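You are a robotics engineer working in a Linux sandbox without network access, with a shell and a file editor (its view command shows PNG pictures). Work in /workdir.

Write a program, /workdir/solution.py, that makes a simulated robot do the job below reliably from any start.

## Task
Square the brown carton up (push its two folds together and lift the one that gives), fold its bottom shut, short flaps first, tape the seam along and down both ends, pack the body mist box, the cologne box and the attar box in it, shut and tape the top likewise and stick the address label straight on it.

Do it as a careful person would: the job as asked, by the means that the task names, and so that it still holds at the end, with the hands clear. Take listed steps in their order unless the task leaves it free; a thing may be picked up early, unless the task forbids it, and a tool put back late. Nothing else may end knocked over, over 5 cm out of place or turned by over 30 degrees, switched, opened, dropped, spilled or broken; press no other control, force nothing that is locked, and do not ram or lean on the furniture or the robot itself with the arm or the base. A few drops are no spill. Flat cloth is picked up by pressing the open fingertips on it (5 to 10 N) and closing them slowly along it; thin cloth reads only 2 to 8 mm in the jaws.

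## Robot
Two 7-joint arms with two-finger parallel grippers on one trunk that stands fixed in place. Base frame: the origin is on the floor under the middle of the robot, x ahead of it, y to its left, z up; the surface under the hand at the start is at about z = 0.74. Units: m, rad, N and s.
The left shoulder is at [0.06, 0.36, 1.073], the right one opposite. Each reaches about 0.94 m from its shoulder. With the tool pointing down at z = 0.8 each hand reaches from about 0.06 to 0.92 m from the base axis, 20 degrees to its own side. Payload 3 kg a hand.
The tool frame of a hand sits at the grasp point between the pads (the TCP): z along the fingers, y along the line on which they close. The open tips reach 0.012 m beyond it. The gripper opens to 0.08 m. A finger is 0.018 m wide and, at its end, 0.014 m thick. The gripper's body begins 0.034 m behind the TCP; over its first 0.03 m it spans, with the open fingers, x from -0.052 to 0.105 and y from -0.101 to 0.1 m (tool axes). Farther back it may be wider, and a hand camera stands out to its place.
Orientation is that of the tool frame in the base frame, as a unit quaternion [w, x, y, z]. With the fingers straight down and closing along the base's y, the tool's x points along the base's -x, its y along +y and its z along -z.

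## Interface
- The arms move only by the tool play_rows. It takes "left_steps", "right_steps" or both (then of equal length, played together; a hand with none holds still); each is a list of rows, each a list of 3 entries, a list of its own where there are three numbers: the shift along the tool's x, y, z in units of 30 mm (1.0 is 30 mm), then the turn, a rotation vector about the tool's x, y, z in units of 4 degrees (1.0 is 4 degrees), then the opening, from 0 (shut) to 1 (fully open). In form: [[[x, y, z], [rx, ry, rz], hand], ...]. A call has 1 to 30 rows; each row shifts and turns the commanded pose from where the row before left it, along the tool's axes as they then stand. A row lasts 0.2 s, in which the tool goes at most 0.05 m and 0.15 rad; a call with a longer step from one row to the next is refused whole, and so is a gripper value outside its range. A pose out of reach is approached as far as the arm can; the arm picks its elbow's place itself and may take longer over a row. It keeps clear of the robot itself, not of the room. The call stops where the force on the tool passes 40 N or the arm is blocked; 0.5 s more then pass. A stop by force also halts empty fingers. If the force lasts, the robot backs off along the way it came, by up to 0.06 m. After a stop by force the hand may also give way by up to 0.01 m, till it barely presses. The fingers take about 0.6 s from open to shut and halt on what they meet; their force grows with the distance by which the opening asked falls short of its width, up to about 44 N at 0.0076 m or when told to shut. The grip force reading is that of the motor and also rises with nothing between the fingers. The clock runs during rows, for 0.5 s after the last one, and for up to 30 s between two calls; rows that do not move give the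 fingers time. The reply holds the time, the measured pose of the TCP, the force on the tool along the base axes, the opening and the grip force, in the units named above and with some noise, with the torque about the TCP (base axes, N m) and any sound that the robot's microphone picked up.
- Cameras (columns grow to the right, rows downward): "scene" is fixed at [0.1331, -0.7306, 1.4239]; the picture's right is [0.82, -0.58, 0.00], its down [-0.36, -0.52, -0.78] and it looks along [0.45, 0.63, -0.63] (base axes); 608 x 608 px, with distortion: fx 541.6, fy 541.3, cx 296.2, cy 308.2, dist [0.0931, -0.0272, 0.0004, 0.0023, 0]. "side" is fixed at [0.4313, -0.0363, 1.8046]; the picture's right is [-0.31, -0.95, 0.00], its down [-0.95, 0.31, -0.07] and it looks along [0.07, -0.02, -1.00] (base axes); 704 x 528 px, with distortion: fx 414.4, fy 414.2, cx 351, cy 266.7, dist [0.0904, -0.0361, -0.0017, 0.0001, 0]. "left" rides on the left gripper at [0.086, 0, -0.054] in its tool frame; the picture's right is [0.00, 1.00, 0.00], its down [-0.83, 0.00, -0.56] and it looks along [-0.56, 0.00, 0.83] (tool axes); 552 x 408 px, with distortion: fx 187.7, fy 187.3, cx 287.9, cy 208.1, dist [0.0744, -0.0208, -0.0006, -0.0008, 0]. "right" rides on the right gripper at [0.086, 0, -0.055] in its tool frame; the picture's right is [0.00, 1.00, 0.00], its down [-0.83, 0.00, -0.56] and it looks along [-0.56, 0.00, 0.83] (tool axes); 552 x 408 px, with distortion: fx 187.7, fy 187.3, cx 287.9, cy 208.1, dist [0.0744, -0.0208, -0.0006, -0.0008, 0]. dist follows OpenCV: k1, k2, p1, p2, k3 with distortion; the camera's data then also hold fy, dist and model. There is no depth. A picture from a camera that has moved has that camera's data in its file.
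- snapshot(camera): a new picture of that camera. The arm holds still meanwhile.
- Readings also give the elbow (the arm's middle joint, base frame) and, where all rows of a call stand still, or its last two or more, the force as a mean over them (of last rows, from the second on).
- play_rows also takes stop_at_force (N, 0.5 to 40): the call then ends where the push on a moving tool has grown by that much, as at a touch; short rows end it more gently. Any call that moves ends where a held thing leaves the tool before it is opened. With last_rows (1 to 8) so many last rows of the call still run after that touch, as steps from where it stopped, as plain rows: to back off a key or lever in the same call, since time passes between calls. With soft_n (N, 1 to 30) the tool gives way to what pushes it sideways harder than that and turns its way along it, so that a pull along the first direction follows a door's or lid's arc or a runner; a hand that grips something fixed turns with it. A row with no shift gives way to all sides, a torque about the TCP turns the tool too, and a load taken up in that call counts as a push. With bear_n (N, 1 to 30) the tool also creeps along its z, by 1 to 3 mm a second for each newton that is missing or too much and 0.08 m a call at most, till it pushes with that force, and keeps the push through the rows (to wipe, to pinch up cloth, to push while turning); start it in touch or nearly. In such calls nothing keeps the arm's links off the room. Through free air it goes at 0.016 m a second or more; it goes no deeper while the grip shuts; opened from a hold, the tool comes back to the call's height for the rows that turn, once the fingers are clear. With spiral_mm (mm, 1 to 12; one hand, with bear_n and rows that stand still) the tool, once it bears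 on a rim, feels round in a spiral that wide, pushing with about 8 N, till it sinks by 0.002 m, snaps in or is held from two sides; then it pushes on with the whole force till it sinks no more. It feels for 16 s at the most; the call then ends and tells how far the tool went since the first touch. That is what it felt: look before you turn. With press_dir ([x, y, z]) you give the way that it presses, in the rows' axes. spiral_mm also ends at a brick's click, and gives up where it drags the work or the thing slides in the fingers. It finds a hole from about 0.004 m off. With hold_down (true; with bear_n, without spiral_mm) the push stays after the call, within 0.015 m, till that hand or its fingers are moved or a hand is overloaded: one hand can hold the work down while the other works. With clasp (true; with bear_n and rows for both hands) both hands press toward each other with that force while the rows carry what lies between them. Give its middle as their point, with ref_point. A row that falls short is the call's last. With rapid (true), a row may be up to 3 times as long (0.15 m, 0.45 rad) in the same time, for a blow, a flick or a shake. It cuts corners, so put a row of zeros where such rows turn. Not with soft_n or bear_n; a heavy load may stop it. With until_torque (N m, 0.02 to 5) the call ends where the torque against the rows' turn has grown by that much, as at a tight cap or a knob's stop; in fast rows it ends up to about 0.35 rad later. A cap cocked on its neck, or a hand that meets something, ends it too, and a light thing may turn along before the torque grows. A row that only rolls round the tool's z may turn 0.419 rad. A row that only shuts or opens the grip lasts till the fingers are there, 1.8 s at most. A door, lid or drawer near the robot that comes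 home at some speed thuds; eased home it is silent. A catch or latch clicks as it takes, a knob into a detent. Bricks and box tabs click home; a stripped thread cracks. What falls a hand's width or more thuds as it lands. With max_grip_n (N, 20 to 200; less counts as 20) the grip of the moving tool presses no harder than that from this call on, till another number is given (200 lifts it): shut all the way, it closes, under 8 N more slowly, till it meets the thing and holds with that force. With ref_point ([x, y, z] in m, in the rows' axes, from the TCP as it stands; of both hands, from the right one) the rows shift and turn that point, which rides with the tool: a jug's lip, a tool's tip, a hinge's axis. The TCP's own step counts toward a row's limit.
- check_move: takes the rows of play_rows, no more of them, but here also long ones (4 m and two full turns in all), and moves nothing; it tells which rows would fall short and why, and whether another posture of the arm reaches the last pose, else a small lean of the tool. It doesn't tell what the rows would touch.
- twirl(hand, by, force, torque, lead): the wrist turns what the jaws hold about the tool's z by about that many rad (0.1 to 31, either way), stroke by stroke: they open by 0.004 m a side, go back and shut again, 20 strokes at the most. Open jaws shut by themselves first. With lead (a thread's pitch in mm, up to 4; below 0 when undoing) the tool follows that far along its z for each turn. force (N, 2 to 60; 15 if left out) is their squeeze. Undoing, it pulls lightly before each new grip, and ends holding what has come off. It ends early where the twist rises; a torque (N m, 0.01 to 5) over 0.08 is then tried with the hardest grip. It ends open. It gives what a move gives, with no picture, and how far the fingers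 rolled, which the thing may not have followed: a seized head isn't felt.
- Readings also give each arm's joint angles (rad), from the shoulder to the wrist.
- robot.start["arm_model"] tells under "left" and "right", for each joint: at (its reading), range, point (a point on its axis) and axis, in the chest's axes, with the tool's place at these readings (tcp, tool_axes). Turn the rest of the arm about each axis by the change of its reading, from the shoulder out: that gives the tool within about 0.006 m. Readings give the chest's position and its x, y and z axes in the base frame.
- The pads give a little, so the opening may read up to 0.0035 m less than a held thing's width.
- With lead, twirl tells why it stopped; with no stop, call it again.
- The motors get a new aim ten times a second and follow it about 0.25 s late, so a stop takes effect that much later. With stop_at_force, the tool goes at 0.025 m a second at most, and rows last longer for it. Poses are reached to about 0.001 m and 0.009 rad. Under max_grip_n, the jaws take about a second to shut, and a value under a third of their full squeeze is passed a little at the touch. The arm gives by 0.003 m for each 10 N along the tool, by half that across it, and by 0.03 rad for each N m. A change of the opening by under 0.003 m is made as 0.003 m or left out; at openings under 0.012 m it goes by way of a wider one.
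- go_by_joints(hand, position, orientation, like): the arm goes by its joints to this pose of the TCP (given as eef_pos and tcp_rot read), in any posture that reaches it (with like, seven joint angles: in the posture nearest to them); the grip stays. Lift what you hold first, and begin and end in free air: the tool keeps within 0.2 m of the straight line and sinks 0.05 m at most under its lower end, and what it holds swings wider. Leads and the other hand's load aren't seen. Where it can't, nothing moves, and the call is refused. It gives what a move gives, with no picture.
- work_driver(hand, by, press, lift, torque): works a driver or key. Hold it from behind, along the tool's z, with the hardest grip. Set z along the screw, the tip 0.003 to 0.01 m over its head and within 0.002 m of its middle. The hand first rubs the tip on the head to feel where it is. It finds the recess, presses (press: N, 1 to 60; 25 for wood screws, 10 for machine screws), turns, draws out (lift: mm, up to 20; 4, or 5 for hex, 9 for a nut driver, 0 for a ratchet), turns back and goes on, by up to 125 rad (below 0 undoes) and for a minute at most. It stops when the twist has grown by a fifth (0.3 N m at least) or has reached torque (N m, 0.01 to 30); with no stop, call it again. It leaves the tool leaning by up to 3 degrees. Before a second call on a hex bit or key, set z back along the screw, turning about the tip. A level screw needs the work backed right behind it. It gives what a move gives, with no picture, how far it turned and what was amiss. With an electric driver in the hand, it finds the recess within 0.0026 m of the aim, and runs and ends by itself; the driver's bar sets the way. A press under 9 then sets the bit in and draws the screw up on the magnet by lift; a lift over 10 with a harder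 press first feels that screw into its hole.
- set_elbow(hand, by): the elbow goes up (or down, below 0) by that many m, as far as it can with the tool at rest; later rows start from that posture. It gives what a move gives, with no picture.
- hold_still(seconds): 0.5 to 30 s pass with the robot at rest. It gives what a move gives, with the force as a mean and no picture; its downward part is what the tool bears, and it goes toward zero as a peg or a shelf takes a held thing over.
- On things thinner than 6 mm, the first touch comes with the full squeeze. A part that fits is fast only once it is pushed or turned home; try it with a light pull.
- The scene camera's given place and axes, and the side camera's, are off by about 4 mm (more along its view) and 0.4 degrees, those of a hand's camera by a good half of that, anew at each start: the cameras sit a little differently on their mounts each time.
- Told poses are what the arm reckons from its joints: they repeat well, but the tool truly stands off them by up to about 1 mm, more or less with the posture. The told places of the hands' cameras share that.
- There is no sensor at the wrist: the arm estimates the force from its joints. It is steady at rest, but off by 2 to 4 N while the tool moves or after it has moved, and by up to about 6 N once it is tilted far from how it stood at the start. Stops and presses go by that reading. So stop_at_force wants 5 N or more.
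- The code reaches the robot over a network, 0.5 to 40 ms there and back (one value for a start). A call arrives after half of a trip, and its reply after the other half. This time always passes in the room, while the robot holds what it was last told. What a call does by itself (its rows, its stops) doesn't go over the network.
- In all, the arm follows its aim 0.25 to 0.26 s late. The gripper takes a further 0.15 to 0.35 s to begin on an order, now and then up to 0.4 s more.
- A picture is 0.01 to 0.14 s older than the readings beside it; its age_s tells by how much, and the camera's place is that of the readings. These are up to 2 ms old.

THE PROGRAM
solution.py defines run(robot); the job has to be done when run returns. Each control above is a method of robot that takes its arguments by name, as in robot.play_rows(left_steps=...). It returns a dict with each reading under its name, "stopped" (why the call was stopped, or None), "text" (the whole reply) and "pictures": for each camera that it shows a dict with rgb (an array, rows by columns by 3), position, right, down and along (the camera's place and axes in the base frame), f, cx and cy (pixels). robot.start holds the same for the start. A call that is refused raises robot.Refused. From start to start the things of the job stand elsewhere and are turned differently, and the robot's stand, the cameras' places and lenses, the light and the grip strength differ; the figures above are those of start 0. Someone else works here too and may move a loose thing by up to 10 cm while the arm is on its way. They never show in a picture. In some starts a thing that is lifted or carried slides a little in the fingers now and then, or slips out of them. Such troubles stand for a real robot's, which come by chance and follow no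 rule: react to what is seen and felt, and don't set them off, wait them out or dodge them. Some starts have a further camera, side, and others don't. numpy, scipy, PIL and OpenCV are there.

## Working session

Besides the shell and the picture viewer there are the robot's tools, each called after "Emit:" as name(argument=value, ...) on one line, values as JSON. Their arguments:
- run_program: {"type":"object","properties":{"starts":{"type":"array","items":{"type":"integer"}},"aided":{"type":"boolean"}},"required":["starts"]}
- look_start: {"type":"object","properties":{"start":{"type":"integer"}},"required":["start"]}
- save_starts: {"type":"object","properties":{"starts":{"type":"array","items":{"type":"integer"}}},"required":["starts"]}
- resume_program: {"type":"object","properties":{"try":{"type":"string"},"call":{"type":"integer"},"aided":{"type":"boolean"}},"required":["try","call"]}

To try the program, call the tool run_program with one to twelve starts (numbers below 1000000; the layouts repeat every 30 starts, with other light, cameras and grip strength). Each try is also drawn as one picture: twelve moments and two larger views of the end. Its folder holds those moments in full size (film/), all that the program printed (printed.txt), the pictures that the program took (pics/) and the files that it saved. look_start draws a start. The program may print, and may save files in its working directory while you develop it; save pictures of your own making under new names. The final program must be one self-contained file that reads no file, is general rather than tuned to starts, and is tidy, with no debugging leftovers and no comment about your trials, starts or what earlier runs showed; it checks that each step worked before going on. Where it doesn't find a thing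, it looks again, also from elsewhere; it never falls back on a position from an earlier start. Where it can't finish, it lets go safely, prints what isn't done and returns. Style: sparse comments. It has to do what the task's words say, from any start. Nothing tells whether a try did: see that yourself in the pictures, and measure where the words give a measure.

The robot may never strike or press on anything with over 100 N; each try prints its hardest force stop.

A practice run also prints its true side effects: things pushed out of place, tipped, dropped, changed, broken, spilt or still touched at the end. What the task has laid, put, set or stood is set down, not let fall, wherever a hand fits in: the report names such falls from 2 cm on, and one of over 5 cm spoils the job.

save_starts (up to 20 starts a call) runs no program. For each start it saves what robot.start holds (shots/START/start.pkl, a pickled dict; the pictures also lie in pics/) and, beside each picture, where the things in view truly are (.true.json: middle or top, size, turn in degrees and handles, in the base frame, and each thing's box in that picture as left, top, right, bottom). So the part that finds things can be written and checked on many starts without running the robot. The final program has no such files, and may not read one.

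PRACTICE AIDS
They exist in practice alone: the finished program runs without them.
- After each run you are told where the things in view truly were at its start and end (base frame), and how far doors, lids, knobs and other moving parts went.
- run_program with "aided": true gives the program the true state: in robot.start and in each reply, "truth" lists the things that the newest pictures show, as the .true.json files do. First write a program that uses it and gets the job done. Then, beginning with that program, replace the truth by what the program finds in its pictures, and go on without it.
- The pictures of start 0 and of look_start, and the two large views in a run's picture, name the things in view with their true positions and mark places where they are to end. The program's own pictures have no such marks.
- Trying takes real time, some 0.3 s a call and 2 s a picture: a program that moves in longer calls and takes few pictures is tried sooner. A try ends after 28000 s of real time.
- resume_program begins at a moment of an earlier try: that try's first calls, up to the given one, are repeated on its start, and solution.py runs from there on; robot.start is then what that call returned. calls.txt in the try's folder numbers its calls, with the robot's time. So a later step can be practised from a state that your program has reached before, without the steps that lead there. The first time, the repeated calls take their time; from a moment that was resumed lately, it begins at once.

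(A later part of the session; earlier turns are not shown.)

```bash
cd /workdir && cat src/j_job.py
```

```text
# ---------------------------------------------------------------- the job

def need(condition, trouble):
    if not condition:
        raise Failed(trouble)


def hands(pair):
    return dict(zip(HANDS, pair))


class Roller:
    """Leads the gun's roller over the carton with a steady push, and learns from the push where both truly are.

    The push twists the gun in the fingers. Weak fingers are pried apart by that, and then bear more, like a soft spring.
    """

    def __init__(self, arms, carton):
        self.arms, self.carton = arms, carton
        self.offsets, self.doubt = np.zeros(3), np.diag([0.004, 0.003, 0.003]) ** 2
        self.point, self.idle, self.slack = UP_FIRST_END[0], None, None
        self.strength = 0.024 * arms.squeeze(R)

    @staticmethod
    def effect(slope):
        """How the roller's offset along and across the gun, and the carton's along the seam, move the one on the other."""
        return vec((cos(slope), sin(slope), -1), (0, 0, 0), (sin(slope), -cos(slope), 0))

    @staticmethod
    def lever(point):
        return 0.179 * sin(point[3] + 10 - point[2])

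    def twist(self, point, force):
        return force * self.lever(point) - 0.28 * cos(point[3] - 10)

    def give(self, point):
        return 0.00025 + 0.033 * self.lever(point) ** 2

    def hand(self, point, force=0.0, clear=0.0):
        """The pose to ask for, so that arm and fingers, yielding to the force, have the roller at the point."""
        t, twist = rolling(*point, 0.00025 * force - clear), self.twist(point, force)
        pry = math.copysign(0.44 * math.log(max(1, abs(twist) / self.strength)), twist)
        bend = turn(Y, deg(0.033 * force * self.lever(point) + pry), t[:3, 3])
        return self.carton @ pose(-self.effect(point[3]) @ self.offsets) @ bend @ t

    def learn(self, point, excess):
        row = vec(cos(point[2]), 0, sin(point[2])) @ self.effect(point[3])
        gain = self.doubt @ row / (row @ self.doubt @ row + (0.0004 + self.give(point)) ** 2)
        self.offsets += gain * excess
        self.doubt += 0.0006 ** 2 * np.eye(3) - np.outer(gain, row @ self.doubt)

    def lag(self, point):
        roller = apply(self.carton @ rolling(*point) @ inv(GUN_GRIP), ROLLER)
        return roller - apply(self.arms.measured(R) @ inv(self.arms.aim[R]), roller)

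    def hop(self, points):
        """Goes without pressing, as round an edge where the roller would catch, and notes the readings in free air."""
        self.arms.move(right=[self.hand(point, clear=clear) for *point, clear in points], speed=0.03, spin=0.25, rest=2)
        self.idle, self.slack = self.arms.force(R), self.lag(points[-1][:4])

    def press(self, point, force):
        """Returns the push: from the force reading, and on a long lever rather from how far the roller lags."""
        arms, give, self.point = self.arms, self.give(point), point
        arms.move(right=self.hand(point, force), speed=0.03, spin=0.25, rest=2)
        need(arms.width(R) > 0.015, "the tape gun slipped out of the fingers")
        push = np.average([self.idle - arms.force(R), (self.lag(point) - self.slack) / give], 0, [0.0007 ** 2, give ** 2])
        push = push @ self.carton[:3, :3] @ vec(cos(point[2]), 0, sin(point[2]))
        self.learn(point, (push - force) * give - 0.001 * (push < 1.5))
        return push

    def touch(self, point):
        need(any(self.press(point, 2.5) > 1.5 for _ in range(10)), "the roller did not meet the carton")

    def force(self, point):
        """Enough for the tape to stick, and more where the fingers bear it."""
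        return max([5] + [force for force in range(6, 11) if abs(self.twist(point, force)) < 0.85 * self.strength])

    def roll(self, points):
        """The tape is heard to rip off its roll as long as it sticks."""
        more, stuck = 1.0, False
        for point in points:
            force = self.force(point)
            while self.press(point, more * force) < force * (0.8 if "rip" in self.arms.heard else 1.1):
                more *= 1.08
                need(more < 1.7, "the roller lost the carton")
            stuck, self.arms.heard = stuck or "rip" in self.arms.heard, ""
        need(stuck, "the tape did not stick")

    def cut(self):
        for point in CUTTING:
            self.press(point, 5)
            if self.arms.heard.endswith("snap"):
                return
        raise Failed("the tape was not cut")

    def leave(self):
        self.arms.move(right=[self.hand(self.point, clear=clear) for clear in (0.005, 0.035)], speed=0.05, spin=0.3)


class Job:
    """Each step can be begun anew after a failure."""

    def __init__(self, robot):
        self.arms = Arms(robot)
        self.scene = Scene(self.arms)
        self.loose, self.loads, self.homes, self.lost = list(BOXES), {}, {}, []
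        self.stands, self.rooms = {}, {}
        self.middle, self.upright, self.aloft = None, False, False

    def steps(self):
        return [("finding the things", self.look), ("squaring the carton up", self.erect),
                ("folding the short bottom flaps", self.fold_short), ("shutting and taping the bottom", self.shut),
                ("turning the carton over", self.turn_over), ("opening the top", self.splay),
                *(("packing the " + name, functools.partial(self.pack, name)) for name in BOXES),
                ("folding the short top flaps", self.fold_short), ("shutting and taping the top", self.shut),
                ("sticking the label on", self.stick_label)]

    def attempt(self, step, tries=4):
        for left in reversed(range(tries)):
            try:
                return step()
            except Failed:
                self.let_go()
                if not left or self.loads:
                    raise

    def let_go(self):
        for stage in self.put_down, self.back_off:
            for _ in range(3):
                with contextlib.suppress(Failed):
                    stage()
                    break

    def put_down(self):
        arms = self.arms
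        if self.aloft:
            drop = min(arms.aim[h][2, 3] for h in HANDS) - TABLE - 0.105
            arms.feel(6, **{h: above(arms.aim[h], -drop) for h in HANDS})
            self.aloft = False
        arms.move(**arms.aim, rest=4)
        for hand, (name, width) in list(self.loads.items()):
            if arms.width(hand) < width - 0.007:
                self.lost.append(self.loads.pop(hand)[0])
            else:
                arms.rise(hand, level=TABLE + 0.25 if name in BOXES else 1.15)
                self.put(hand, self.homes[name])

    def back_off(self):
        arms = self.arms
        for hand in HANDS:
            if arms.width(hand) < 0.03 and hand not in self.loads:
                arms.grip([hand], 0.05)
        arms.feel(15, **{h: arms.aim[h] @ shift(z=-0.02) for h in HANDS})
        arms.rest(R)
        arms.rest(L)

    # ------------------------------------------------------------ room to work

    def look(self):
        scene = self.scene
        scene.survey(["tape gun", "label", "leaflet", "flat carton", *BOXES])
        self.middle = flat_pose(max(0.53, scene.near + 0.12), 0, TABLE + 0.26, -90)
        for stage, beside in ("bottom", None), ("erect", "bottom"), ("pack", None), ("top", "pack"), ("turned", "pack"):
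            rim, yaws, keys, body = STAGES[stage]
            frames = scene.stands(rim, yaws)
            scores = scene.rate(frames, keys, body)
            if stage in ("bottom", "top"):
                chain = self.arms.chains[R]
                at_gun = balls(chain.links(chain.postures(scene.places["tape gun"] @ GUN_GRIP)[0])[0], GIRTH / 2)
                scores = np.minimum(scores, [clearance(at_gun, [(t @ ON_SEAM, (0.06, 0.1, 0.25))]) / 0.03 for t in frames])
            if stage == "top":
                at_label = moved(scene.places["label"] @ vec(shift(0.05), pose()) @ LABEL_GRIP, hand_shape(0.04))
                scores = np.minimum(scores, [clearance(at_label, carton_blocks(t, SPLAYED)[:1]) / 0.02 for t in frames])
            stand = choose(frames, scores, self.stands.get(beside, self.middle))
            way = scene.way(stand, self.stands[beside], carton_shape(rim)) if beside else stand
            self.stands[stage] = stand
            self.rooms[stage] = np.vstack([room_for(stand, keys), moved(stand, body), moved(way, carton_shape(rim))])
        del self.rooms["top"]

    def settle(self, stage):
        """Carries the open carton by its long flaps, just over the table, to where the stage is worked."""
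        arms, scene, goal = self.arms, self.scene, self.stands[stage]
        for _ in range(4):
            scene.measure_carton()
            self.make_room()
            if alike(scene.carton, goal, 0.012, 4) or np.abs(scene.flaps[2:]).max() > 28:
                return
            way = scene.way(scene.carton, goal, carton_shape(goal[2, 3]))
            arms.reach(*scene.carton @ pinching(0.035), grip=0.07)
            need(not arms.feel(8, **hands(scene.carton @ pinching(0))), "the fingers came down on the carton")
            arms.grip(HANDS, 0, 20)
            need(min(map(arms.width, HANDS)) > 0.001, "the fingers missed the flaps")
            arms.both([t @ pinching(0.008) for t in way] + [goal @ pinching(0)], speed=0.08, spin=0.5, rest=1)
            arms.grip(HANDS, 0.06)
            scene.carton, scene.flaps[2:] = goal, 0
        raise Failed("the carton could not be carried to its place")

    def make_room(self):
        for _ in range(6):
            if not self.attempt(self.park):
                return

    def park(self):
        """Moves aside a box that is in the way, or that the hand could not take for packing. False if there is none."""
        scene = self.scene
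        self.find_lost()
        room, later = np.vstack(list(self.rooms.values())), carton_blocks(self.stands["pack"], SPLAYED)
        todo = [name for name in self.loose if clearance(room, [(scene.places[name] @ shift(z=BOX[2]), BOX)]) < 0.015
                or self.best_grip(name, PACKING_GRIPS, scene.blocks(name, "flat carton") + later)[0] < 0.4]
        if todo:
            near = [n for n in self.loose if any(gap(scene.places[n], scene.places[k])[0] < 0.17 for k in todo)]
            name = max(near, key=lambda n: min(0.5, self.best_grip(n, PARKING_GRIPS)[0]) + 0.45 * (n in todo))
            grip = self.take_box(name, PARKING_GRIPS)
            place = above(scene.parking(name, grip, room, later), scene.places[name][2, 3] - TABLE)
            self.put(L, place @ grip)
            scene.places[name] = place
        return bool(todo)

    # ------------------------------------------------------------ taking and putting

    def find_lost(self):
        if self.lost:
            self.scene.survey(self.lost)
            self.lost = []
            self.arms.rest(*HANDS)

    def hover(self, name, hands_at):
        """Goes over a thing, and follows it until a look from there agrees with the look before."""
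        scene = self.scene
        for _ in range(5):
            place = scene.places[name]
            goals = hands_at(place)
            close = all(gap(t, self.arms.aim[h])[0] < 0.03 for h, t in goals.items())
            self.arms.reach(**goals, level=0 if close else HIGH, grip=0.08)
            if not scene.see(name, scene.shoot(*goals), within=0.13):
                scene.survey([name], list(goals))
            elif alike(place, scene.places[name], 0.008, 6):
                return scene.places[name]
        raise Failed(f"the {name} was not found where it was")

    def best_grip(self, name, grips, blocks=None):
        frames = self.scene.places[name] @ grips
        scores = self.scene.rate(frames, AT_BOX, blocks=blocks or self.scene.around(name))
        best = (np.minimum(scores, 0.7) - 0.004 * np.arange(len(grips)) + 0.05 * (frames[:, 1, 0] - frames[:, 0, 0])).argmax()
        return scores[best], grips[best]

    def take(self, hand, name, choose_grip, opening, widths, force):
        """Lifts a thing, after a last look from just over it. Returns the grip."""
        arms, scene = self.arms, self.scene
        for _ in range(5):
            place = self.hover(name, lambda at: {hand: above(at @ choose_grip(), 0.14)})
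            grip = choose_grip()
            goal = place @ grip
            arms.move(**{hand: above(goal, 0.05)}, speed=0.15)
            if not scene.still_there(name, hand):
                continue
            arms.move(**{hand: above(goal, 0.035)}, speed=0.05, grip=opening, rest=1)
            if not arms.feel(9, **{hand: goal}):
                arms.grip([hand], max(0, widths[0] - 0.02), force)
                if widths[0] < arms.width(hand) < widths[1]:
                    self.loads[hand] = name, arms.width(hand)
                    self.homes.setdefault(name, goal)
                    arms.move(**{hand: lifting(name, goal, arms.squeeze(hand))}, speed=0.04, spin=0.5)
                    return grip
                arms.grip([hand], opening)
            arms.move(**{hand: above(goal, 0.05)}, speed=0.05)
        raise Failed(f"the {name} could not be taken")

    def take_box(self, name, grips):
        self.homes.pop(name, None)
        return self.take(L, name, lambda: self.best_grip(name, grips)[1], 0.07, (0.031, 0.057), 20)

    def check_load(self, hand):
        name, width = self.loads[hand]
        need(self.arms.width(hand) > width - 0.007, f"the {name} slipped out of the fingers")

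    def carry(self, hand, goal):
        """Carries the hand's load no higher than it takes to clear the other things."""
        arms, name = self.arms, self.loads[hand][0]
        way, shape, blocks = arms.swing(hand, goal), WITH_BOX if name in BOXES else WITH_GUN, self.scene.around(name)
        for level in np.arange(TABLE + 0.1, HIGH + 0.05, 0.035):
            heights = np.linspace(max(level, way[0][2, 3]), max(level, goal[2, 3]), len(way))
            if clearance(moved([above(t, z - t[2, 3]) for t, z in zip(way, heights)], shape), blocks) > 0.015:
                break
        arms.reach(**{hand: goal}, level=level)
        self.check_load(hand)

    def put(self, hand, goal):
        arms = self.arms
        way = lifting(self.loads[hand][0], goal, arms.squeeze(hand))[::-1]
        self.carry(hand, way[0])
        arms.move(**{hand: way}, speed=0.04, spin=0.5)
        arms.feel(8, **{hand: above(goal, -0.001)})
        self.check_load(hand)
        arms.grip([hand], arms.width(hand) + 0.02)
        del self.homes[self.loads.pop(hand)[0]]
        arms.rise(hand, level=TABLE + 0.15)

    # ------------------------------------------------------------ squaring up

    def look_at_flat(self):
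        def hands_at(place):
            middle = place[:3, 3]
            return {h: viewing(np.clip(middle + (-0.04, 0.17 * SIDE[h], 0.36), (0.38, -9, 0), (0.62, 9, 9)),
                               middle + (0.03, 0.03 * SIDE[h], 0), X) for h in HANDS}
        return self.hover("flat carton", hands_at)

    def lay_out(self):
        """Slides the flat carton to where both folds can be reached."""
< truncated lines 312-317 >
...HAPE)[0]
            if score < 0.5 * scores.max() or abs(yaw_of(start) + 92) > 16:
                goal = choose(frames, scores, start)
            way = scene.way(start, goal, FLAT_SHAPE)
            self.rooms["flat"] = np.vstack([room_for(goal, SQUEEZING), moved(start if goal is start else way, FLAT_SHAPE)])
            before = arms.last["clock"]
            self.make_room()
            if goal is start:
                return start if arms.last["clock"] == before else self.look_at_flat()
            options = [shift(y=y) @ turn(Z, yaw) for yaw, y in grid((0, 20, -20, 35, -35), (0, 0.02, -0.02, 0.04, -0.04))
                       if abs(y) + 0.095 * abs(sin(yaw)) < 0.076]
            option = max(options, key=lambda t: min(0.7, scene.rate(vec(start, goal) @ t, DRAGGING).min()))
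            over = hands(start @ option @ dragging(0.02))
            arms.reach(**over, grip=0.07, level=TABLE + 0.15)
            arms.press(over, {L: -Z, R: -Z}, 8, 0.0003, first=0.009)
            hold = inv(start) @ vec(arms.aim[L], arms.aim[R])
            arms.both([t @ hold for t in way[1:]], speed=0.06, spin=0.4, rest=1)
            scene.places["flat carton"] = goal
        raise Failed("the flat carton could not be slid clear")

    def squeeze(self):
        """Pushes the flat carton's folds together and lifts the right one."""
        arms, scene = self.arms, self.scene
        flat = self.lay_out()
        arms.reach(*above(flat @ at_folds(0.014), 0.05), level=TABLE + 0.15)
        need(scene.between_hands(flat), "the flat carton was not where it had been")
        arms.both(above(flat @ at_folds(0.014), 0.02), speed=0.05, grip=0.05)
        need(not arms.feel(12, **hands(flat @ at_folds(0.014))), "the fingers came down on something")
        arms.both(flat @ at_folds(0), speed=0.02, rest=2)
        arms.both(flat @ lifting_fold(5), speed=0.012)
        arms.both([flat @ lifting_fold(angle) for angle in range(10, 26, 5)], speed=0.04, rest=2)
        need((arms.force(R) - arms.force(L)) @ flat[:3, 0] > 9, "the fold did not come up")
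        return flat

    def erect(self):
        arms, scene = self.arms, self.scene
        if scene.carton is not None:
            return
        flat = self.squeeze()
        ends = [apply(t, (-0.009, 0, TIP)) for t in lifting_fold(25)]
        slope = deg(math.asin(unit(ends[1] - ends[0])[2]))
        low = flat @ pose((ends[0] + ends[1]) / 2, rot(Y, -slope))
        frames = [above(low, z) for z in (0.025, 0.05, 0.075)]
        frames += [blend(frames[-1], self.middle, min(1, f)) for f in np.arange(1, 13) / 5]
        angles = np.interp(range(15), (0, 7, 14), (28, 55, 100))
        tilts = [(np.interp(a, (25, 55, 100), (8 - slope, 20, 90)), np.interp(a, (25, 55, 100), (20 + slope, 30, 90))) for a in angles]
        self.aloft = True
        arms.both([frame @ between_folds(a, tilt) for frame, a, tilt in zip(frames, angles, tilts)] + [
            self.middle @ between_folds(OVERBEND)], speed=0.08, spin=0.5)
        line = self.stands["erect"] @ FOLD_LINE
        frames = [self.middle @ turn(X, -roll) for roll in range(10, 91, 10)]
        frames += [blend(frames[-1], above(line, 0.1), f) for f in (0.25, 0.5, 0.75, 1)] + [above(line, 0.02)]
        arms.both([frame @ between_folds(OVERBEND) for frame in frames], speed=0.08, spin=0.5)
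        arms.both([line @ between_folds(OVERBEND), line @ between_folds(60, gap_width=0.02)], speed=0.04)
        scene.carton, self.aloft = self.stands["erect"], False
        del scene.places["flat carton"], self.rooms["flat"]
        self.withdraw(turn(X, -90) @ between_folds(90, gap_width=0.1))

    def withdraw(self, pair):
        """Level hands turn down again only where they point across their forearms, lest a wrist lock."""
        self.arms.reach(*above(self.middle, 0.11) @ pair, level=TABLE + 0.37)
        self.arms.rest(*HANDS)

    # ------------------------------------------------------------ folding and taping

    def fold_short(self):
        scene = self.scene
        for _ in range(4):
            scene.measure_carton()
            if scene.flaps[:2].min() < 62:
                self.push_short()
            elif scene.flaps[2:].min() < -25:
                self.raise_long()
            else:
                return
        raise Failed("the flaps did not stay folded")

    def push_short(self):
        """Bends the short flaps well past shut, since they spring back, and leaves along their arc."""
        arms, scene = self.arms, self.scene
        way = [(-0.02, 0.045), (0.028, 0.032), (0.028, 0), (0.024, -0.02 if self.upright else -0.024),
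               (0.04, -0.014), (0.042, 0.004), (0.035, 0.03), (0.02, 0.1)]
        way = [scene.carton @ pushing(*point, tilt=20 * self.upright)
               for point in [(-0.08, 0.02), (-0.06, 0.02), (-0.045, 0.028)] * self.upright + way]
        arms.reach(*way[0], grip=0.08)
        arms.both(way[1:-4], speed=0.04, rest=10)
        arms.both(way[-4:], speed=0.05)
        scene.flaps[:2], scene.skew = 80, 0.0

    def raise_long(self):
        arms, scene = self.arms, self.scene
        arms.reach(*scene.carton @ raising(-65), grip=0.06)
        arms.both([scene.carton @ raising(angle) for angle in range(-55, 16, 10)], speed=0.04, rest=10)
        arms.both([scene.carton @ raising(angle) for angle in (0, -15, -30, -45)], speed=0.06)
        scene.flaps[2:] = -10

    def shut(self):
        arms, scene = self.arms, self.scene
        self.settle("top" if self.upright else "bottom")
        if scene.flaps[2:].min() < 40:
            self.fold_long()
        arms.rest(R)
        on_seam = scene.carton @ ON_SEAM
        arms.reach(above(on_seam, 0.055), level=on_seam[2, 3] + 0.1, grip=0.08)
        arms.play({L: [(above(on_seam, z), np.interp(z, (0.005, 0.045), (0.045, 0.08))) for z in np.linspace(0.05, 0, 13)]})
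        self.hold(on_seam, 20)
        scene.flaps[:] = 90
        scene.measure_carton([R])
        self.tape()
        need(scene.is_taped(), "the tape does not lie along the seam and down both ends")
        arms.rest(*HANDS)

    def fold_long(self):
        """Pushes one long flap after the other shut by its edge; they spring back half way."""
        arms, scene = self.arms, self.scene
        carton = scene.carton

        def edge(out, first, last):
            return [carton @ on_edge(out, angle) for angle in np.linspace(first, last, 2 + int(abs(last - first) / 12))]

        near, far = np.where(scene.flaps[2:] > 20, scene.flaps[2:], np.minimum(scene.flaps[2:], 0)) - 12
        arms.reach(carton @ ON_SHORT_FLAPS, carton @ shift(y=0.05, z=0.03) @ on_edge(Y, far), grip=0.08)
        arms.move(right=carton @ on_edge(Y, far), speed=0.08)
        arms.move(right=edge(Y, far, 56), speed=0.035, rest=1)
        arms.move([above(arms.aim[L], 0.03), carton @ OVER_NEAR_FLAP], speed=0.1)
        arms.reach(carton @ shift(y=-0.02) @ on_edge(-Y, near), level=carton[2, 3] + 0.1)
        arms.move(right=edge(Y, 56, 88), speed=0.035)
        arms.move(edge(-Y, near, 28), speed=0.035, rest=2)
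        arms.move(right=edge(Y, 88, 40) + [carton @ shift(y=0.06, z=0.05) @ on_edge(Y, 40)], speed=0.08)
        arms.move(edge(-Y, 28, 88), speed=0.035, rest=15)
        arms.move(edge(-Y, 88, 40), speed=0.08)
        scene.flaps[2:] = 50

    def hold(self, start, force):
        """The left hand, which already bears on the flaps, goes down until it holds the carton with that force."""
        for depth in np.arange(0.002, 0.0125, 0.0015):
            self.arms.move(above(start, -depth), speed=0.02, rest=2)
            if self.arms.force(L)[2] > force - 3:
                return
        raise Failed("the hand did not come down on the flaps")

    def tape(self):
        arms, carton = self.arms, self.scene.carton
        self.take(R, "tape gun", lambda: GUN_GRIP, 0.06, (0.017, 0.027), 200)
        roller = Roller(arms, carton)
        arms.reach(right=roller.hand(UP_FIRST_END[0], clear=0.025), level=carton[2, 3] + 0.24)
        self.check_load(R)
        try:
            self.roll_tape(roller)
        finally:
            self.homes["tape gun"] = self.homes["tape gun"] @ shift(np.clip(roller.offsets[0], -0.02, 0.02))
            roller.leave()
        arms.move(above(arms.aim[L], 0.1), above(arms.aim[R], 0.1), speed=0.12)
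        arms.move(right=carton @ rolling(0, 0.1, -90, -105), speed=0.15)
        self.put(R, self.homes["tape gun"])

    def roll_tape(self, roller):
        """The left hand holds the carton all along, and steps off the seam when the roller has the flaps."""
        arms, carton = self.arms, self.scene.carton
        arms.heard = ""
        roller.hop([(*UP_FIRST_END[0], 0.012)])
        roller.touch(UP_FIRST_END[0])
        roller.roll(UP_FIRST_END)
        roller.hop(ROUND_FIRST_EDGE)
        roller.roll(ONTO_SEAM)
        arms.move(above(arms.aim[L], 0.04), speed=0.05)
        arms.travel(carton @ shift(0, -0.01, 0.04) @ BESIDE_SEAM, grip=0.08)
        arms.move([above(carton @ BESIDE_SEAM, 0.015), carton @ BESIDE_SEAM], speed=0.05)
        self.hold(carton @ BESIDE_SEAM, 16)
        roller.roll(ALONG_SEAM)
        roller.hop(ROUND_SECOND_EDGE)
        roller.touch(DOWN_SECOND_END[0])
        roller.roll(DOWN_SECOND_END)
        roller.cut()

    # ------------------------------------------------------------ packing

    def turn_over(self):
        arms, scene = self.arms, self.scene
        if self.upright:
            return
        scene.measure_carton()
        start = scene.carton @ DIAGONAL
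        end = self.stands["turned"] @ TURNED_DIAGONAL
        arms.reach(*above(self.middle, 0.11) @ clasping(0.1, 76), grip=0.036)
        arms.reach(*start @ clasping(0.025, 76))
        depth = arms.press(hands(start @ clasping(0.006, 76)), {L: start[:3, 0], R: -start[:3, 0]}, 10, 0.0004, first=0.006)
        width = 0.006 - (depth[L] + depth[R]) / 2
        frames = [blend(above(start, 0.11), self.middle, f) for f in np.linspace(0, 1, 5)]
        frames += [self.middle @ turn(X, -spin) for spin in range(20, 181, 20)]
        frames += [blend(frames[-1], above(end, 0.11), f) for f in (0.25, 0.5, 0.75, 1)]
        self.aloft = True
        arms.both([above(start, 0.043) @ clasping(width, 76), *(frame @ clasping(width, 90) for frame in frames),
                   above(end, 0.025) @ clasping(width, 104)], speed=0.08, spin=0.55)
        arms.both(end @ clasping(width, 104), speed=0.025, rest=2)
        arms.both(above(end, 0.002) @ clasping(0.025, 104), speed=0.04)
        scene.carton, scene.flaps[:], self.upright, self.aloft = self.stands["turned"], 0, True, False
        del self.rooms["bottom"]
        self.withdraw(turn(X, 180) @ clasping(0.1, 104))

    def splay(self):
        """Bends the top flaps out of the hand's way."""
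        arms, scene = self.arms, self.scene
        self.settle("pack")
        for axis, most in (Y, -80), (X, -98):
            arms.reach(*scene.carton @ splaying(axis, 16), grip=0.04, level=TABLE + 0.25)
            arms.both([scene.carton @ splaying(axis, angle) for angle in np.linspace(0, most, 9)], speed=0.04, rest=5)
            arms.both([scene.carton @ splaying(axis, angle) for angle in np.linspace(most, 0.35 * most, 4)], speed=0.06)
        scene.flaps[:] = SPLAYED
        scene.measure_carton()
        need((scene.flaps - SPLAYED).max() < 18, "the top flaps did not stay open")
        arms.rest(*HANDS)

    def pack(self, name):
        arms, scene = self.arms, self.scene
        if name not in self.lost or not scene.is_packed(name):
            self.find_lost()
            goal = scene.carton @ BOX_PLACES[-len(self.loose)]
            self.take_box(name, PACKING_GRIPS)
            self.carry(L, above(goal, 0.18))
            arms.move(above(goal, 0.05), speed=0.1)
            arms.feel(10, left=goal)
            self.check_load(L)
            arms.grip([L], arms.width(L) + 0.01)
            self.lost.append(self.loads.pop(L)[0])
            need(scene.is_packed(name), f"the {name} is not in the carton")
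        self.lost.remove(name)
        self.loose.remove(name)
        del scene.places[name]

    # ------------------------------------------------------------ the label

    def take_label(self):
        arms, scene = self.arms, self.scene
        place = self.hover("label", lambda at: {R: at @ pose((0.02, -0.03, FEEDER + 0.13), axes(-Z, -Y))})
        arms.reach(right=place @ shift(0.05) @ LABEL_GRIP, grip=0.04, level=TABLE + 0.22)
        arms.move(right=place @ LABEL_GRIP, speed=0.04, rest=1)
        arms.move(right=above(place @ LABEL_GRIP, 0.006), speed=0.006, grip=0, max_grip_n=20, rest=3)
        arms.move(right=[place @ shift(x, -0.002, z) @ LABEL_GRIP for x, z in ((0, 0.012), (0.003, 0.03), (0.008, 0.1))], speed=0.03)

    def stick_label(self):
        arms, scene = self.arms, self.scene
        scene.measure_carton()
        arms.rest(*HANDS)
        if scene.see_label(scene.carton @ LABEL_PLACE) is None:
            arms.rest(L)
            self.take_label()
            self.lay_label()
        lie = scene.see_label(scene.carton @ LABEL_PLACE)
        need(lie is not None and abs(yaw_of(lie)) < 8, "the label does not lie straight on the carton")

    def lay_label(self):
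        """The right hand lays the label's free edge on, the left presses that down and then the rest."""
        arms, scene, carton = self.arms, self.scene, self.scene.carton
        arms.reach(right=carton @ labelling(0.03), level=TABLE + 0.22)
        slide = scene.see_label(arms.measured(R) @ LABEL_HELD)
        need(slide is not None, "the label is not in the fingers")
        mend = pose() if alike(slide, pose(), 0.006, 4) else LABEL_HELD @ inv(slide) @ inv(LABEL_HELD)
        arms.travel(carton @ shift(y=-0.02, z=0.09) @ ON_LABEL, carton @ labelling(0.03) @ mend)
        arms.move(right=carton @ labelling(0.0005) @ mend, speed=0.03, rest=2)
        arms.move(above(carton @ ON_LABEL, 0.01), grip=0.03, speed=0.08)
        arms.press({L: above(carton @ ON_LABEL, 0.004)}, {L: -Z}, 5, 0.0004, first=0.003)
        arms.move(right=carton @ labelling(0.004) @ mend, grip=0.008, rest=5)
        arms.move(right=[carton @ labelling(0.002, back) @ mend for back in (0.012, 0.04)], speed=0.025)
        arms.move(above(arms.aim[L], 0.02), carton @ labelling(0.05, 0.06), speed=0.06, grip=0.04)
        for across in 0.022, 0.044, -0.004:
            over = carton @ shift(y=across, z=0.004) @ ON_LABEL
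            arms.move(above(over, 0.01), speed=0.06)
            arms.press({L: over}, {L: -Z}, 8, 0.0004, first=0.003)
            arms.move(above(over, 0.01), speed=0.06)
        arms.rest(*HANDS)


def run(robot):
    job = Job(robot)
    steps = job.steps()
    for k, (_, step) in enumerate(steps):
        try:
            job.attempt(step)
        except (Failed, robot.Refused) as trouble:
            print(f"Stopped: {trouble}. Not done: " + "; ".join(name for name, _ in steps[k:]) + ".")
            return
    job.arms.rest(*HANDS)
```

```bash
cd /workdir && sed -n 306,320p src/j_job.py && cat src/a_base.py src/b_kin.py src/c_arms.py
```

```text
            return {h: viewing(np.clip(middle + (-0.04, 0.17 * SIDE[h], 0.36), (0.38, -9, 0), (0.62, 9, 9)),
                               middle + (0.03, 0.03 * SIDE[h], 0), X) for h in HANDS}
        return self.hover("flat carton", hands_at)

    def lay_out(self):
        """Slides the flat carton to where both folds can be reached."""
        arms, scene = self.arms, self.scene
        frames = vec(*(flat_pose(scene.near + x, y, TABLE, yaw)
                       for x, y, yaw in grid((0.1, 0.125, 0.15, 0.18, 0.22), np.arange(-0.25, 0.11, 0.04), (-100, -90, -80))))
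        for _ in range(4):
            start = goal = self.look_at_flat()
            scores, score = scene.rate(frames, SQUEEZING, RISING_SHAPE), scene.rate(start, SQUEEZING, RISING_SHAPE)[0]
            if score < 0.5 * scores.max() or abs(yaw_of(start) + 92) > 16:
                goal = choose(frames, scores, start)
            way = scene.way(start, goal, FLAT_SHAPE)
import contextlib
import functools
import itertools
import math

import cv2
import numpy as np
from scipy import ndimage, optimize
from scipy.spatial.transform import Rotation

L, R = HANDS = "left", "right"
SIDE = {L: 1, R: -1}
X, Y, Z = np.eye(3)
rad, deg = math.radians, math.degrees


class Failed(Exception):
    pass


# ---------------------------------------------------------------- geometry

def sin(degrees):
    return math.sin(rad(degrees))


def cos(degrees):
    return math.cos(rad(degrees))


def vec(*a):
    return np.array(a, float)


def unit(v):
    v = np.asarray(v, float)
    return v / np.linalg.norm(v)


def wrap(a, period=360.0):
    return (a + period / 2) % period - period / 2


def rot(axis, degrees):
    return Rotation.from_rotvec(unit(axis) * rad(degrees)).as_matrix()


def pose(p=(0, 0, 0), r=None):
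    t = np.eye(4)
    t[:3, 3] = p
    if r is not None:
        t[:3, :3] = r
    return t


def shift(x=0.0, y=0.0, z=0.0):
    return pose((x, y, z))


def above(t, height):
    return shift(z=height) @ t


def turn(axis, degrees, about=(0, 0, 0)):
    r = rot(axis, degrees)
    return pose(np.asarray(about, float) - r @ np.asarray(about, float), r)


def flat_pose(x, y, z, yaw):
    return pose((x, y, z), rot(Z, yaw))


def inv(t):
    return pose(-t[:3, :3].T @ t[:3, 3], t[:3, :3].T)


def apply(t, p):
    return np.asarray(p, float) @ t[:3, :3].T + t[:3, 3]


def yaw_of(t):
    return deg(math.atan2(t[1, 0], t[0, 0]))


def axes(z, x):
    z = unit(z)
    x = unit(np.asarray(x, float) - np.dot(x, z) * z)
    return np.column_stack([x, np.cross(z, x), z])


def turn_between(a, b):
    return Rotation.from_matrix(a[:3, :3].T @ b[:3, :3]).as_rotvec()


def blend(a, b, f):
    r = a[:3, :3] @ Rotation.from_rotvec(turn_between(a, b) * f).as_matrix()
    return pose(a[:3, 3] + (b[:3, 3] - a[:3, 3]) * f, r)


def gap(a, b):
    return np.linalg.norm(a[:3, 3] - b[:3, 3]), np.linalg.norm(turn_between(a, b))


def alike(a, b, distance, degrees):
    return gap(a, b)[0] < distance and abs(wrap(yaw_of(a) - yaw_of(b), 180)) < degrees


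def down(yaw):
    """Fingers down; at yaw 0 the camera is on the robot's side of them."""
    return rot(Z, yaw) @ axes(-Z, -X)


def leaning(about_x, about_y, yaw):
    return Rotation.from_rotvec(np.radians([about_x, about_y, 0])).as_matrix() @ down(yaw)


def lean_and_yaw(t, near):
    axis = np.cross(-Z, t[:3, 2])
    size = np.linalg.norm(axis)
    lean = axis[:2] / max(size, 1e-9) * deg(math.atan2(size, -t[2, 2]))
    upright = (leaning(*lean, 0) @ down(0).T).T @ t[:3, :3]
    return np.append(lean, near + wrap(yaw_of(upright) + 180 - near))


# ---------------------------------------------------------------- reach and clearance

EASY = vec(0.2, 0.0, 0.2, 2.2, 0.0, 1.2, -0.8)
EASE = vec(0.5, 0.5, 0.5, 0.25, 0.15, 0.25, 0)
GIRTH = 0.118


class Chain:
    """One arm's joints, from the model that the robot tells. Works on many poses at once."""

    def __init__(self, model, chest):
        self.at = np.array(model["at"])
        self.low, self.high = np.array(model["range"]).T
        self.points = np.array(model["point"]) + chest
        self.axes = np.array([unit(a) for a in model["axis"]])
        self.tool = pose(np.add(model["tcp"], chest), Rotation.from_matrix(np.array(model["tool_axes"]).T).as_matrix())

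    def forward(self, joints):
        """The tool's places and axes, and each joint's point and axis."""
        r, p = np.tile(np.eye(3), (len(joints), 1, 1)), np.zeros((len(joints), 3))
        points, directions = [], []
        for point, axis, angles in zip(self.points, self.axes, (joints - self.at).T):
            points.append(r @ point + p)
            directions.append(r @ axis)
            r = r @ Rotation.from_rotvec(np.outer(angles, axis)).as_matrix()
            p = points[-1] - r @ point
        return r @ self.tool[:3, 3] + p, r @ self.tool[:3, :3], np.stack(points, 1), np.stack(directions, 1)

    def postures(self, goals, near=None):
        """Joint angles for the poses, comfortable or near to given ones, and their margins (below 0: out of reach)."""
        goals = np.reshape(goals, (-1, 4, 4))
        q = np.tile(EASY, (len(goals), 1)) if near is None else np.array(near)
        for k in range(24):
            p, r, points, directions = self.forward(q)
            error = np.hstack([goals[:, :3, 3] - p, np.cross(r[:, :, 2], goals[:, :3, 2])])
            columns = np.concatenate([np.cross(directions, p[:, None] - points), directions], 2)
            free = (EASY - q) * EASE * (k < 18 and near is None)
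            wanted = error - np.einsum("nji,nj->ni", columns, free)
            weights = np.linalg.solve(columns.transpose(0, 2, 1) @ columns + 1e-3 * np.eye(6), wanted[..., None])
            step = (columns @ weights)[..., 0] + free
            q += step / np.maximum(1, np.abs(step).max(1, keepdims=True) / 0.4)
            q[:, :6] = np.clip(q, self.low, self.high)[:, :6]
        p, r, _, directions = self.forward(q)
        sine = (np.cross(r[:, :, 0], goals[:, :3, 0]) * directions[:, 6]).sum(1)
        twist = np.arctan2(sine, (r[:, :, 0] * goals[:, :3, 0]).sum(1))
        q[:, 6] = EASY[6] + wrap(q[:, 6] + twist - EASY[6], 2 * math.pi)
        bent = np.minimum(q[:, 3] - 0.8, q[:, 5] + 0.15)
        margin = np.minimum((np.minimum(q - self.low, self.high - q) * (1, 1, 1, 1.3, 1, 1, 1)).min(1), bent)
        return q, margin - 10 * np.linalg.norm(error, axis=1)

    def within_reach(self, poses):
        """The poses, moved toward or away from the shoulder where the elbow could not stretch or bend enough for them."""
        poses = np.array(poses)
        for _ in range(12):
            elbows = self.postures(poses)[0][:, 3]
            steps = 0.01 * (elbows > self.high[3] - 0.01) - 0.015 * (elbows < 0.8)
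            if not steps.any():
                break
            for t, step in zip(poses, steps):
                t[:2, 3] += step * unit((apply(t, -0.21 * Z) - self.points[1])[:2])
        return poses

    def links(self, joints):
        """Points inside the hand (the first four), the wrist, the forearm and the elbow, which are all about GIRTH thick."""
        p, r, points, directions = self.forward(joints)
        wrist, along = points[:, 5], directions[:, 4]
        forearm = along * ((points[:, 3] - wrist) * along).sum(1, keepdims=True)
        hand = [p + r @ (0, y, z) for y, z in ((-0.04, -0.1), (0.04, -0.1), (0, -0.17), (0, -0.235))]
        arm = [wrist + forearm * part + directions[:, 5] * aside
               for part, aside in ((0, 0), (0, 0.07), (0.2, 0.06), (0.4, 0.035), (0.6, 0), (0.8, 0))]
        return np.stack(hand + arm + [points[:, 3] + directions[:, 3] * aside for aside in (-0.055, 0, 0.055)], 1)


def grid(*ticks):
    return np.array(list(itertools.product(*ticks)), float)


def balls(points, radius):
    return np.column_stack([points, np.full(len(points), radius)])


def moved(frames, shape):
    return np.vstack([np.column_stack([apply(t, shape[:, :3]), shape[:, 3]]) for t in np.reshape(frames, (-1, 4, 4))])


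def hand_shape(opening):
    finger = opening / 2 + 0.007
    return np.vstack([
        balls(grid([0], [-finger, finger], [0.004, -0.012, -0.028]), 0.01),
        balls(grid([-0.011, 0.011], np.linspace(-0.091, 0.091, 11), [-0.044]), 0.01),
        balls(grid([0], np.linspace(-0.075, 0.075, 5), [-0.075]), 0.028),
        balls([(-0.034, 0, -0.064), (0.097, 0, -0.067)], 0.024),
        balls(grid([0], [0], [-0.14, -0.21]), 0.065)])


def clearance(shape, blocks):
    """The least distance between balls and blocks, each given as its middle's pose and its half size."""
    least = 1.0
    for frame, half in blocks:
        q = np.abs(apply(inv(frame), shape[:, :3])) - half
        least = min(least, (np.linalg.norm(np.maximum(q, 0), axis=1) + np.minimum(q.max(1), 0) - shape[:, 3]).min())
    return least


# ---------------------------------------------------------------- arms

HIGH = 1.05


class Arms:
    """Turns poses in the base frame into rows and keeps track of what was commanded."""

    def __init__(self, robot):
        self.robot = robot
        self.last = robot.start
        self.chains = {h: Chain(robot.start["arm_model"][h], robot.start["chest position"]) for h in HANDS}
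        self.aim = {h: self.measured(h) for h in HANDS}
        self.opening = {h: min(0.08, self.width(h)) for h in HANDS}
        self.jolted = set()
        self.heard = ""

    def measured(self, hand):
        w, x, y, z = self.last[hand + "_tcp_rot"]
        return pose(self.last[hand + "_eef_pos"], Rotation.from_quat([x, y, z, w]).as_matrix())

    def width(self, hand):
        return self.last[hand + "_grip_width"]

    def squeeze(self, hand):
        return self.last[hand + "_finger_force"]

    def force(self, hand):
        return np.array(self.last[hand + "_wrist_force"])

    def joints(self, hand):
        return np.array(self.last[hand + "_joint angles"])

    def play(self, steps, **options):
        """steps: for each hand a list of (pose, opening), one for each row."""
        count = len(next(iter(steps.values())))
        size = math.ceil(count / math.ceil(count / 30))
        for first in range(0, count, size):
            rows = {}
            for hand, path in steps.items():
                at, rows[hand + "_steps"] = self.aim[hand], []
                for t, opening in path[first:first + size]:
                    move = at[:3, :3].T @ (t[:3, 3] - at[:3, 3]) / 0.03
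                    spin = np.degrees(turn_between(at, t)) / 4
                    rows[hand + "_steps"].append([move.tolist(), spin.tolist(), min(1.0, float(opening) / 0.08)])
                    at = t
                self.aim[hand], self.opening[hand] = at, opening
            try:
                self.last = self.robot.play_rows(**rows, **options)
            except self.robot.Refused as why:
                self.last = {**self.last, "stopped": str(why), "text": ""}
            self.heard += " ".join(line for line in self.last["text"].splitlines() if line.startswith("heard"))
            self.check(steps)

    def check(self, hands):
        why = self.last["stopped"]
        astray = any(d > 0.02 or a > 0.15 for d, a in (gap(self.aim[h], self.measured(h)) for h in hands))
        if not why and (astray or "out of reach" in self.last["text"]):
            why = "a pose was out of reach"
        if why:
            self.aim.update({h: self.measured(h) for h in hands})
            self.jolted.update(hands)
            raise Failed(why)

    def move(self, left=None, right=None, speed=0.22, spin=0.7, grip=None, rest=0, **options):
        """Goes through one pose or a list of poses with either hand or both in step."""
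        paths = {h: np.reshape(p, (-1, 4, 4)) for h, p in ((L, left), (R, right)) if p is not None}
        opening = {h: self.opening[h] if grip is None else grip for h in paths}
        at = {h: self.aim[h] for h in paths}
        steps = {h: [] for h in paths}
        for k in range(max(map(len, paths.values()))):
            to = {h: p[min(k, len(p) - 1)] for h, p in paths.items()}
            need = max(max(d / speed, a / spin) for d, a in (gap(at[h], to[h]) for h in paths))
            count = max(1, math.ceil(need / 0.2 - 1e-6))
            for h in paths:
                steps[h] += [(blend(at[h], to[h], (i + 1) / count), opening[h]) for i in range(count)]
            at = to
        for h in paths:
            steps[h] += steps[h][-1:] * rest
        self.play(steps, **options)

    def both(self, pairs, **options):
        self.move(*np.swapaxes(np.reshape(pairs, (-1, 2, 4, 4)), 0, 1), **options)

    def feel(self, force, **goals):
        """Goes slowly and stops at a touch of that force. True if it did."""
        try:
            self.move(**goals, speed=0.024, stop_at_force=force)
        except Failed:
            return True
        return False

    def swing(self, hand, goal):
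        """A straight way to the goal that turns the wrist the way round that keeps it within its range."""
        at, chain = self.aim[hand], self.chains[hand]
        start = lean_and_yaw(at, 0)
        end = lean_and_yaw(goal, start[2])
        ways = [[pose(at[:3, 3] + (goal[:3, 3] - at[:3, 3]) * f, leaning(*(start + (e - start) * f)))
                 for f in np.linspace(0, 1, 9)] for e in (end, end - Z * math.copysign(360, end[2] - start[2]))]
        twists = np.unwrap(chain.postures(ways)[0][:, 6].reshape(2, -1))
        twists = twists[:, -1] - twists[:, 0] + self.joints(hand)[6]
        return ways[np.abs(twists - EASY[6]).argmin()]

    def travel(self, left=None, right=None, speed=0.22, spin=0.7, **options):
        """Goes through free air."""
        ways = {h: self.swing(h, goal) for h, goal in ((L, left), (R, right)) if goal is not None}
        ways = {h: [way[0], *self.chains[h].within_reach(way[1:])] for h, way in ways.items()}
        need = max(max(d / speed, a / spin) for way in ways.values() for d, a in map(gap, way, way[1:]))
        stages = np.linspace(0, 8, math.ceil(8 * need / 0.2 + 1e-3) + 1)[1:] - 1e-9
        self.move(**{h: [blend(way[int(s)], way[int(s) + 1], s % 1) for s in stages] for h, way in ways.items()},
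                  speed=speed * 1.02, spin=spin * 1.02, **options)
        for hand in self.jolted & set(ways):
            self.aim[hand] = self.measured(hand)
            self.jolted.remove(hand)
        for hand in ways:
            self.unwind(hand)

    def rise(self, *hands, level=HIGH):
        low = {h: above(self.aim[h], level - self.aim[h][2, 3]) for h in hands if self.aim[h][2, 3] < level - 0.01}
        if low:
            self.move(**{h: self.chains[h].within_reach([blend(self.aim[h], t, 0.5), t]) for h, t in low.items()}, speed=0.18)

    def reach(self, left=None, right=None, level=HIGH, **options):
        """Goes up, across and down to the poses, slowly at the end."""
        goals = {h: t for h, t in ((L, left), (R, right)) if t is not None}
        self.rise(*goals, level=level)
        self.travel(**{h: above(t, max(0, level - t[2, 3])) for h, t in goals.items()}, **options)
        drop = max(level - t[2, 3] for t in goals.values())
        if drop > 0:
            heights = [z for z in (0.035, 0.02, 0.01) if z < drop] + [0]
            self.move(**{h: [blend(t, self.aim[h], z / drop) for z in heights] for h, t in goals.items()}, speed=0.15)

    def rest(self, *hands):
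        other = [self.aim[h][1, 3] for h in HANDS if h not in hands]
        self.reach(**{h: pose((0.48, SIDE[h] * (0.33 + max(SIDE[h] * y for y in [0] + other)), 1.1), down(-45 * SIDE[h]))
                      for h in hands})
        for hand in hands:
            self.unwind(hand, freely=True)

    def grip(self, hands, opening, force=200):
        self.move(**{h: self.aim[h] for h in hands}, grip=opening, rest=5, max_grip_n=force)

    def press(self, starts, towards, force, give, reach=0.012, first=0.0):
        """From poses just clear of a thing, the hands go on until each pushes with that force. Returns how far.

        give is how far a hand yields for each newton; the first step is `first` longer.
        """
        self.move(**starts, speed=0.05, rest=2)
        idle = {h: self.force(h) for h in starts}
        depth = {h: first + 0.6 * force * give for h in starts}
        for _ in range(10):
            self.move(**{h: pose(towards[h] * depth[h]) @ starts[h] for h in starts}, speed=0.015, rest=2)
            missing = {h: force - (idle[h] - self.force(h)) @ towards[h] for h in starts}
            if all(-0.5 * force < m < 0.2 * force for m in missing.values()):
                break
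            depth = {h: depth[h] + 0.8 * missing[h] * give for h in starts}
            if max(depth.values()) > first + force * give + reach:
                raise Failed("a hand met nothing where it was to press")
        return depth

    def unwind(self, hand, freely=False):
        """Brings a twisted arm back to its comfortable posture; unless freely, in steps that hardly move the hand."""
        t, chain, now = self.aim[hand], self.chains[hand], self.joints(hand)
        easy = chain.postures(t)[0][0]
        count = round(np.abs(easy - now).max() / 0.5)
        if not count:
            return
        way, margins = chain.postures([t] * (count + 1), np.linspace(now, easy, count + 1))
        if np.abs(np.diff(way, axis=0)).max() > 0.9 or margins[1:].min() < 0:
            way = [now, easy] if freely else []
        x, y, z, w = Rotation.from_matrix(t[:3, :3]).as_quat()
        for joints in way[1:]:
            try:
                self.last = self.robot.go_by_joints(hand=hand, position=t[:3, 3].tolist(), orientation=[w, x, y, z],
                                                    like=joints.tolist())
            except self.robot.Refused:
                return
            self.check([hand])
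```

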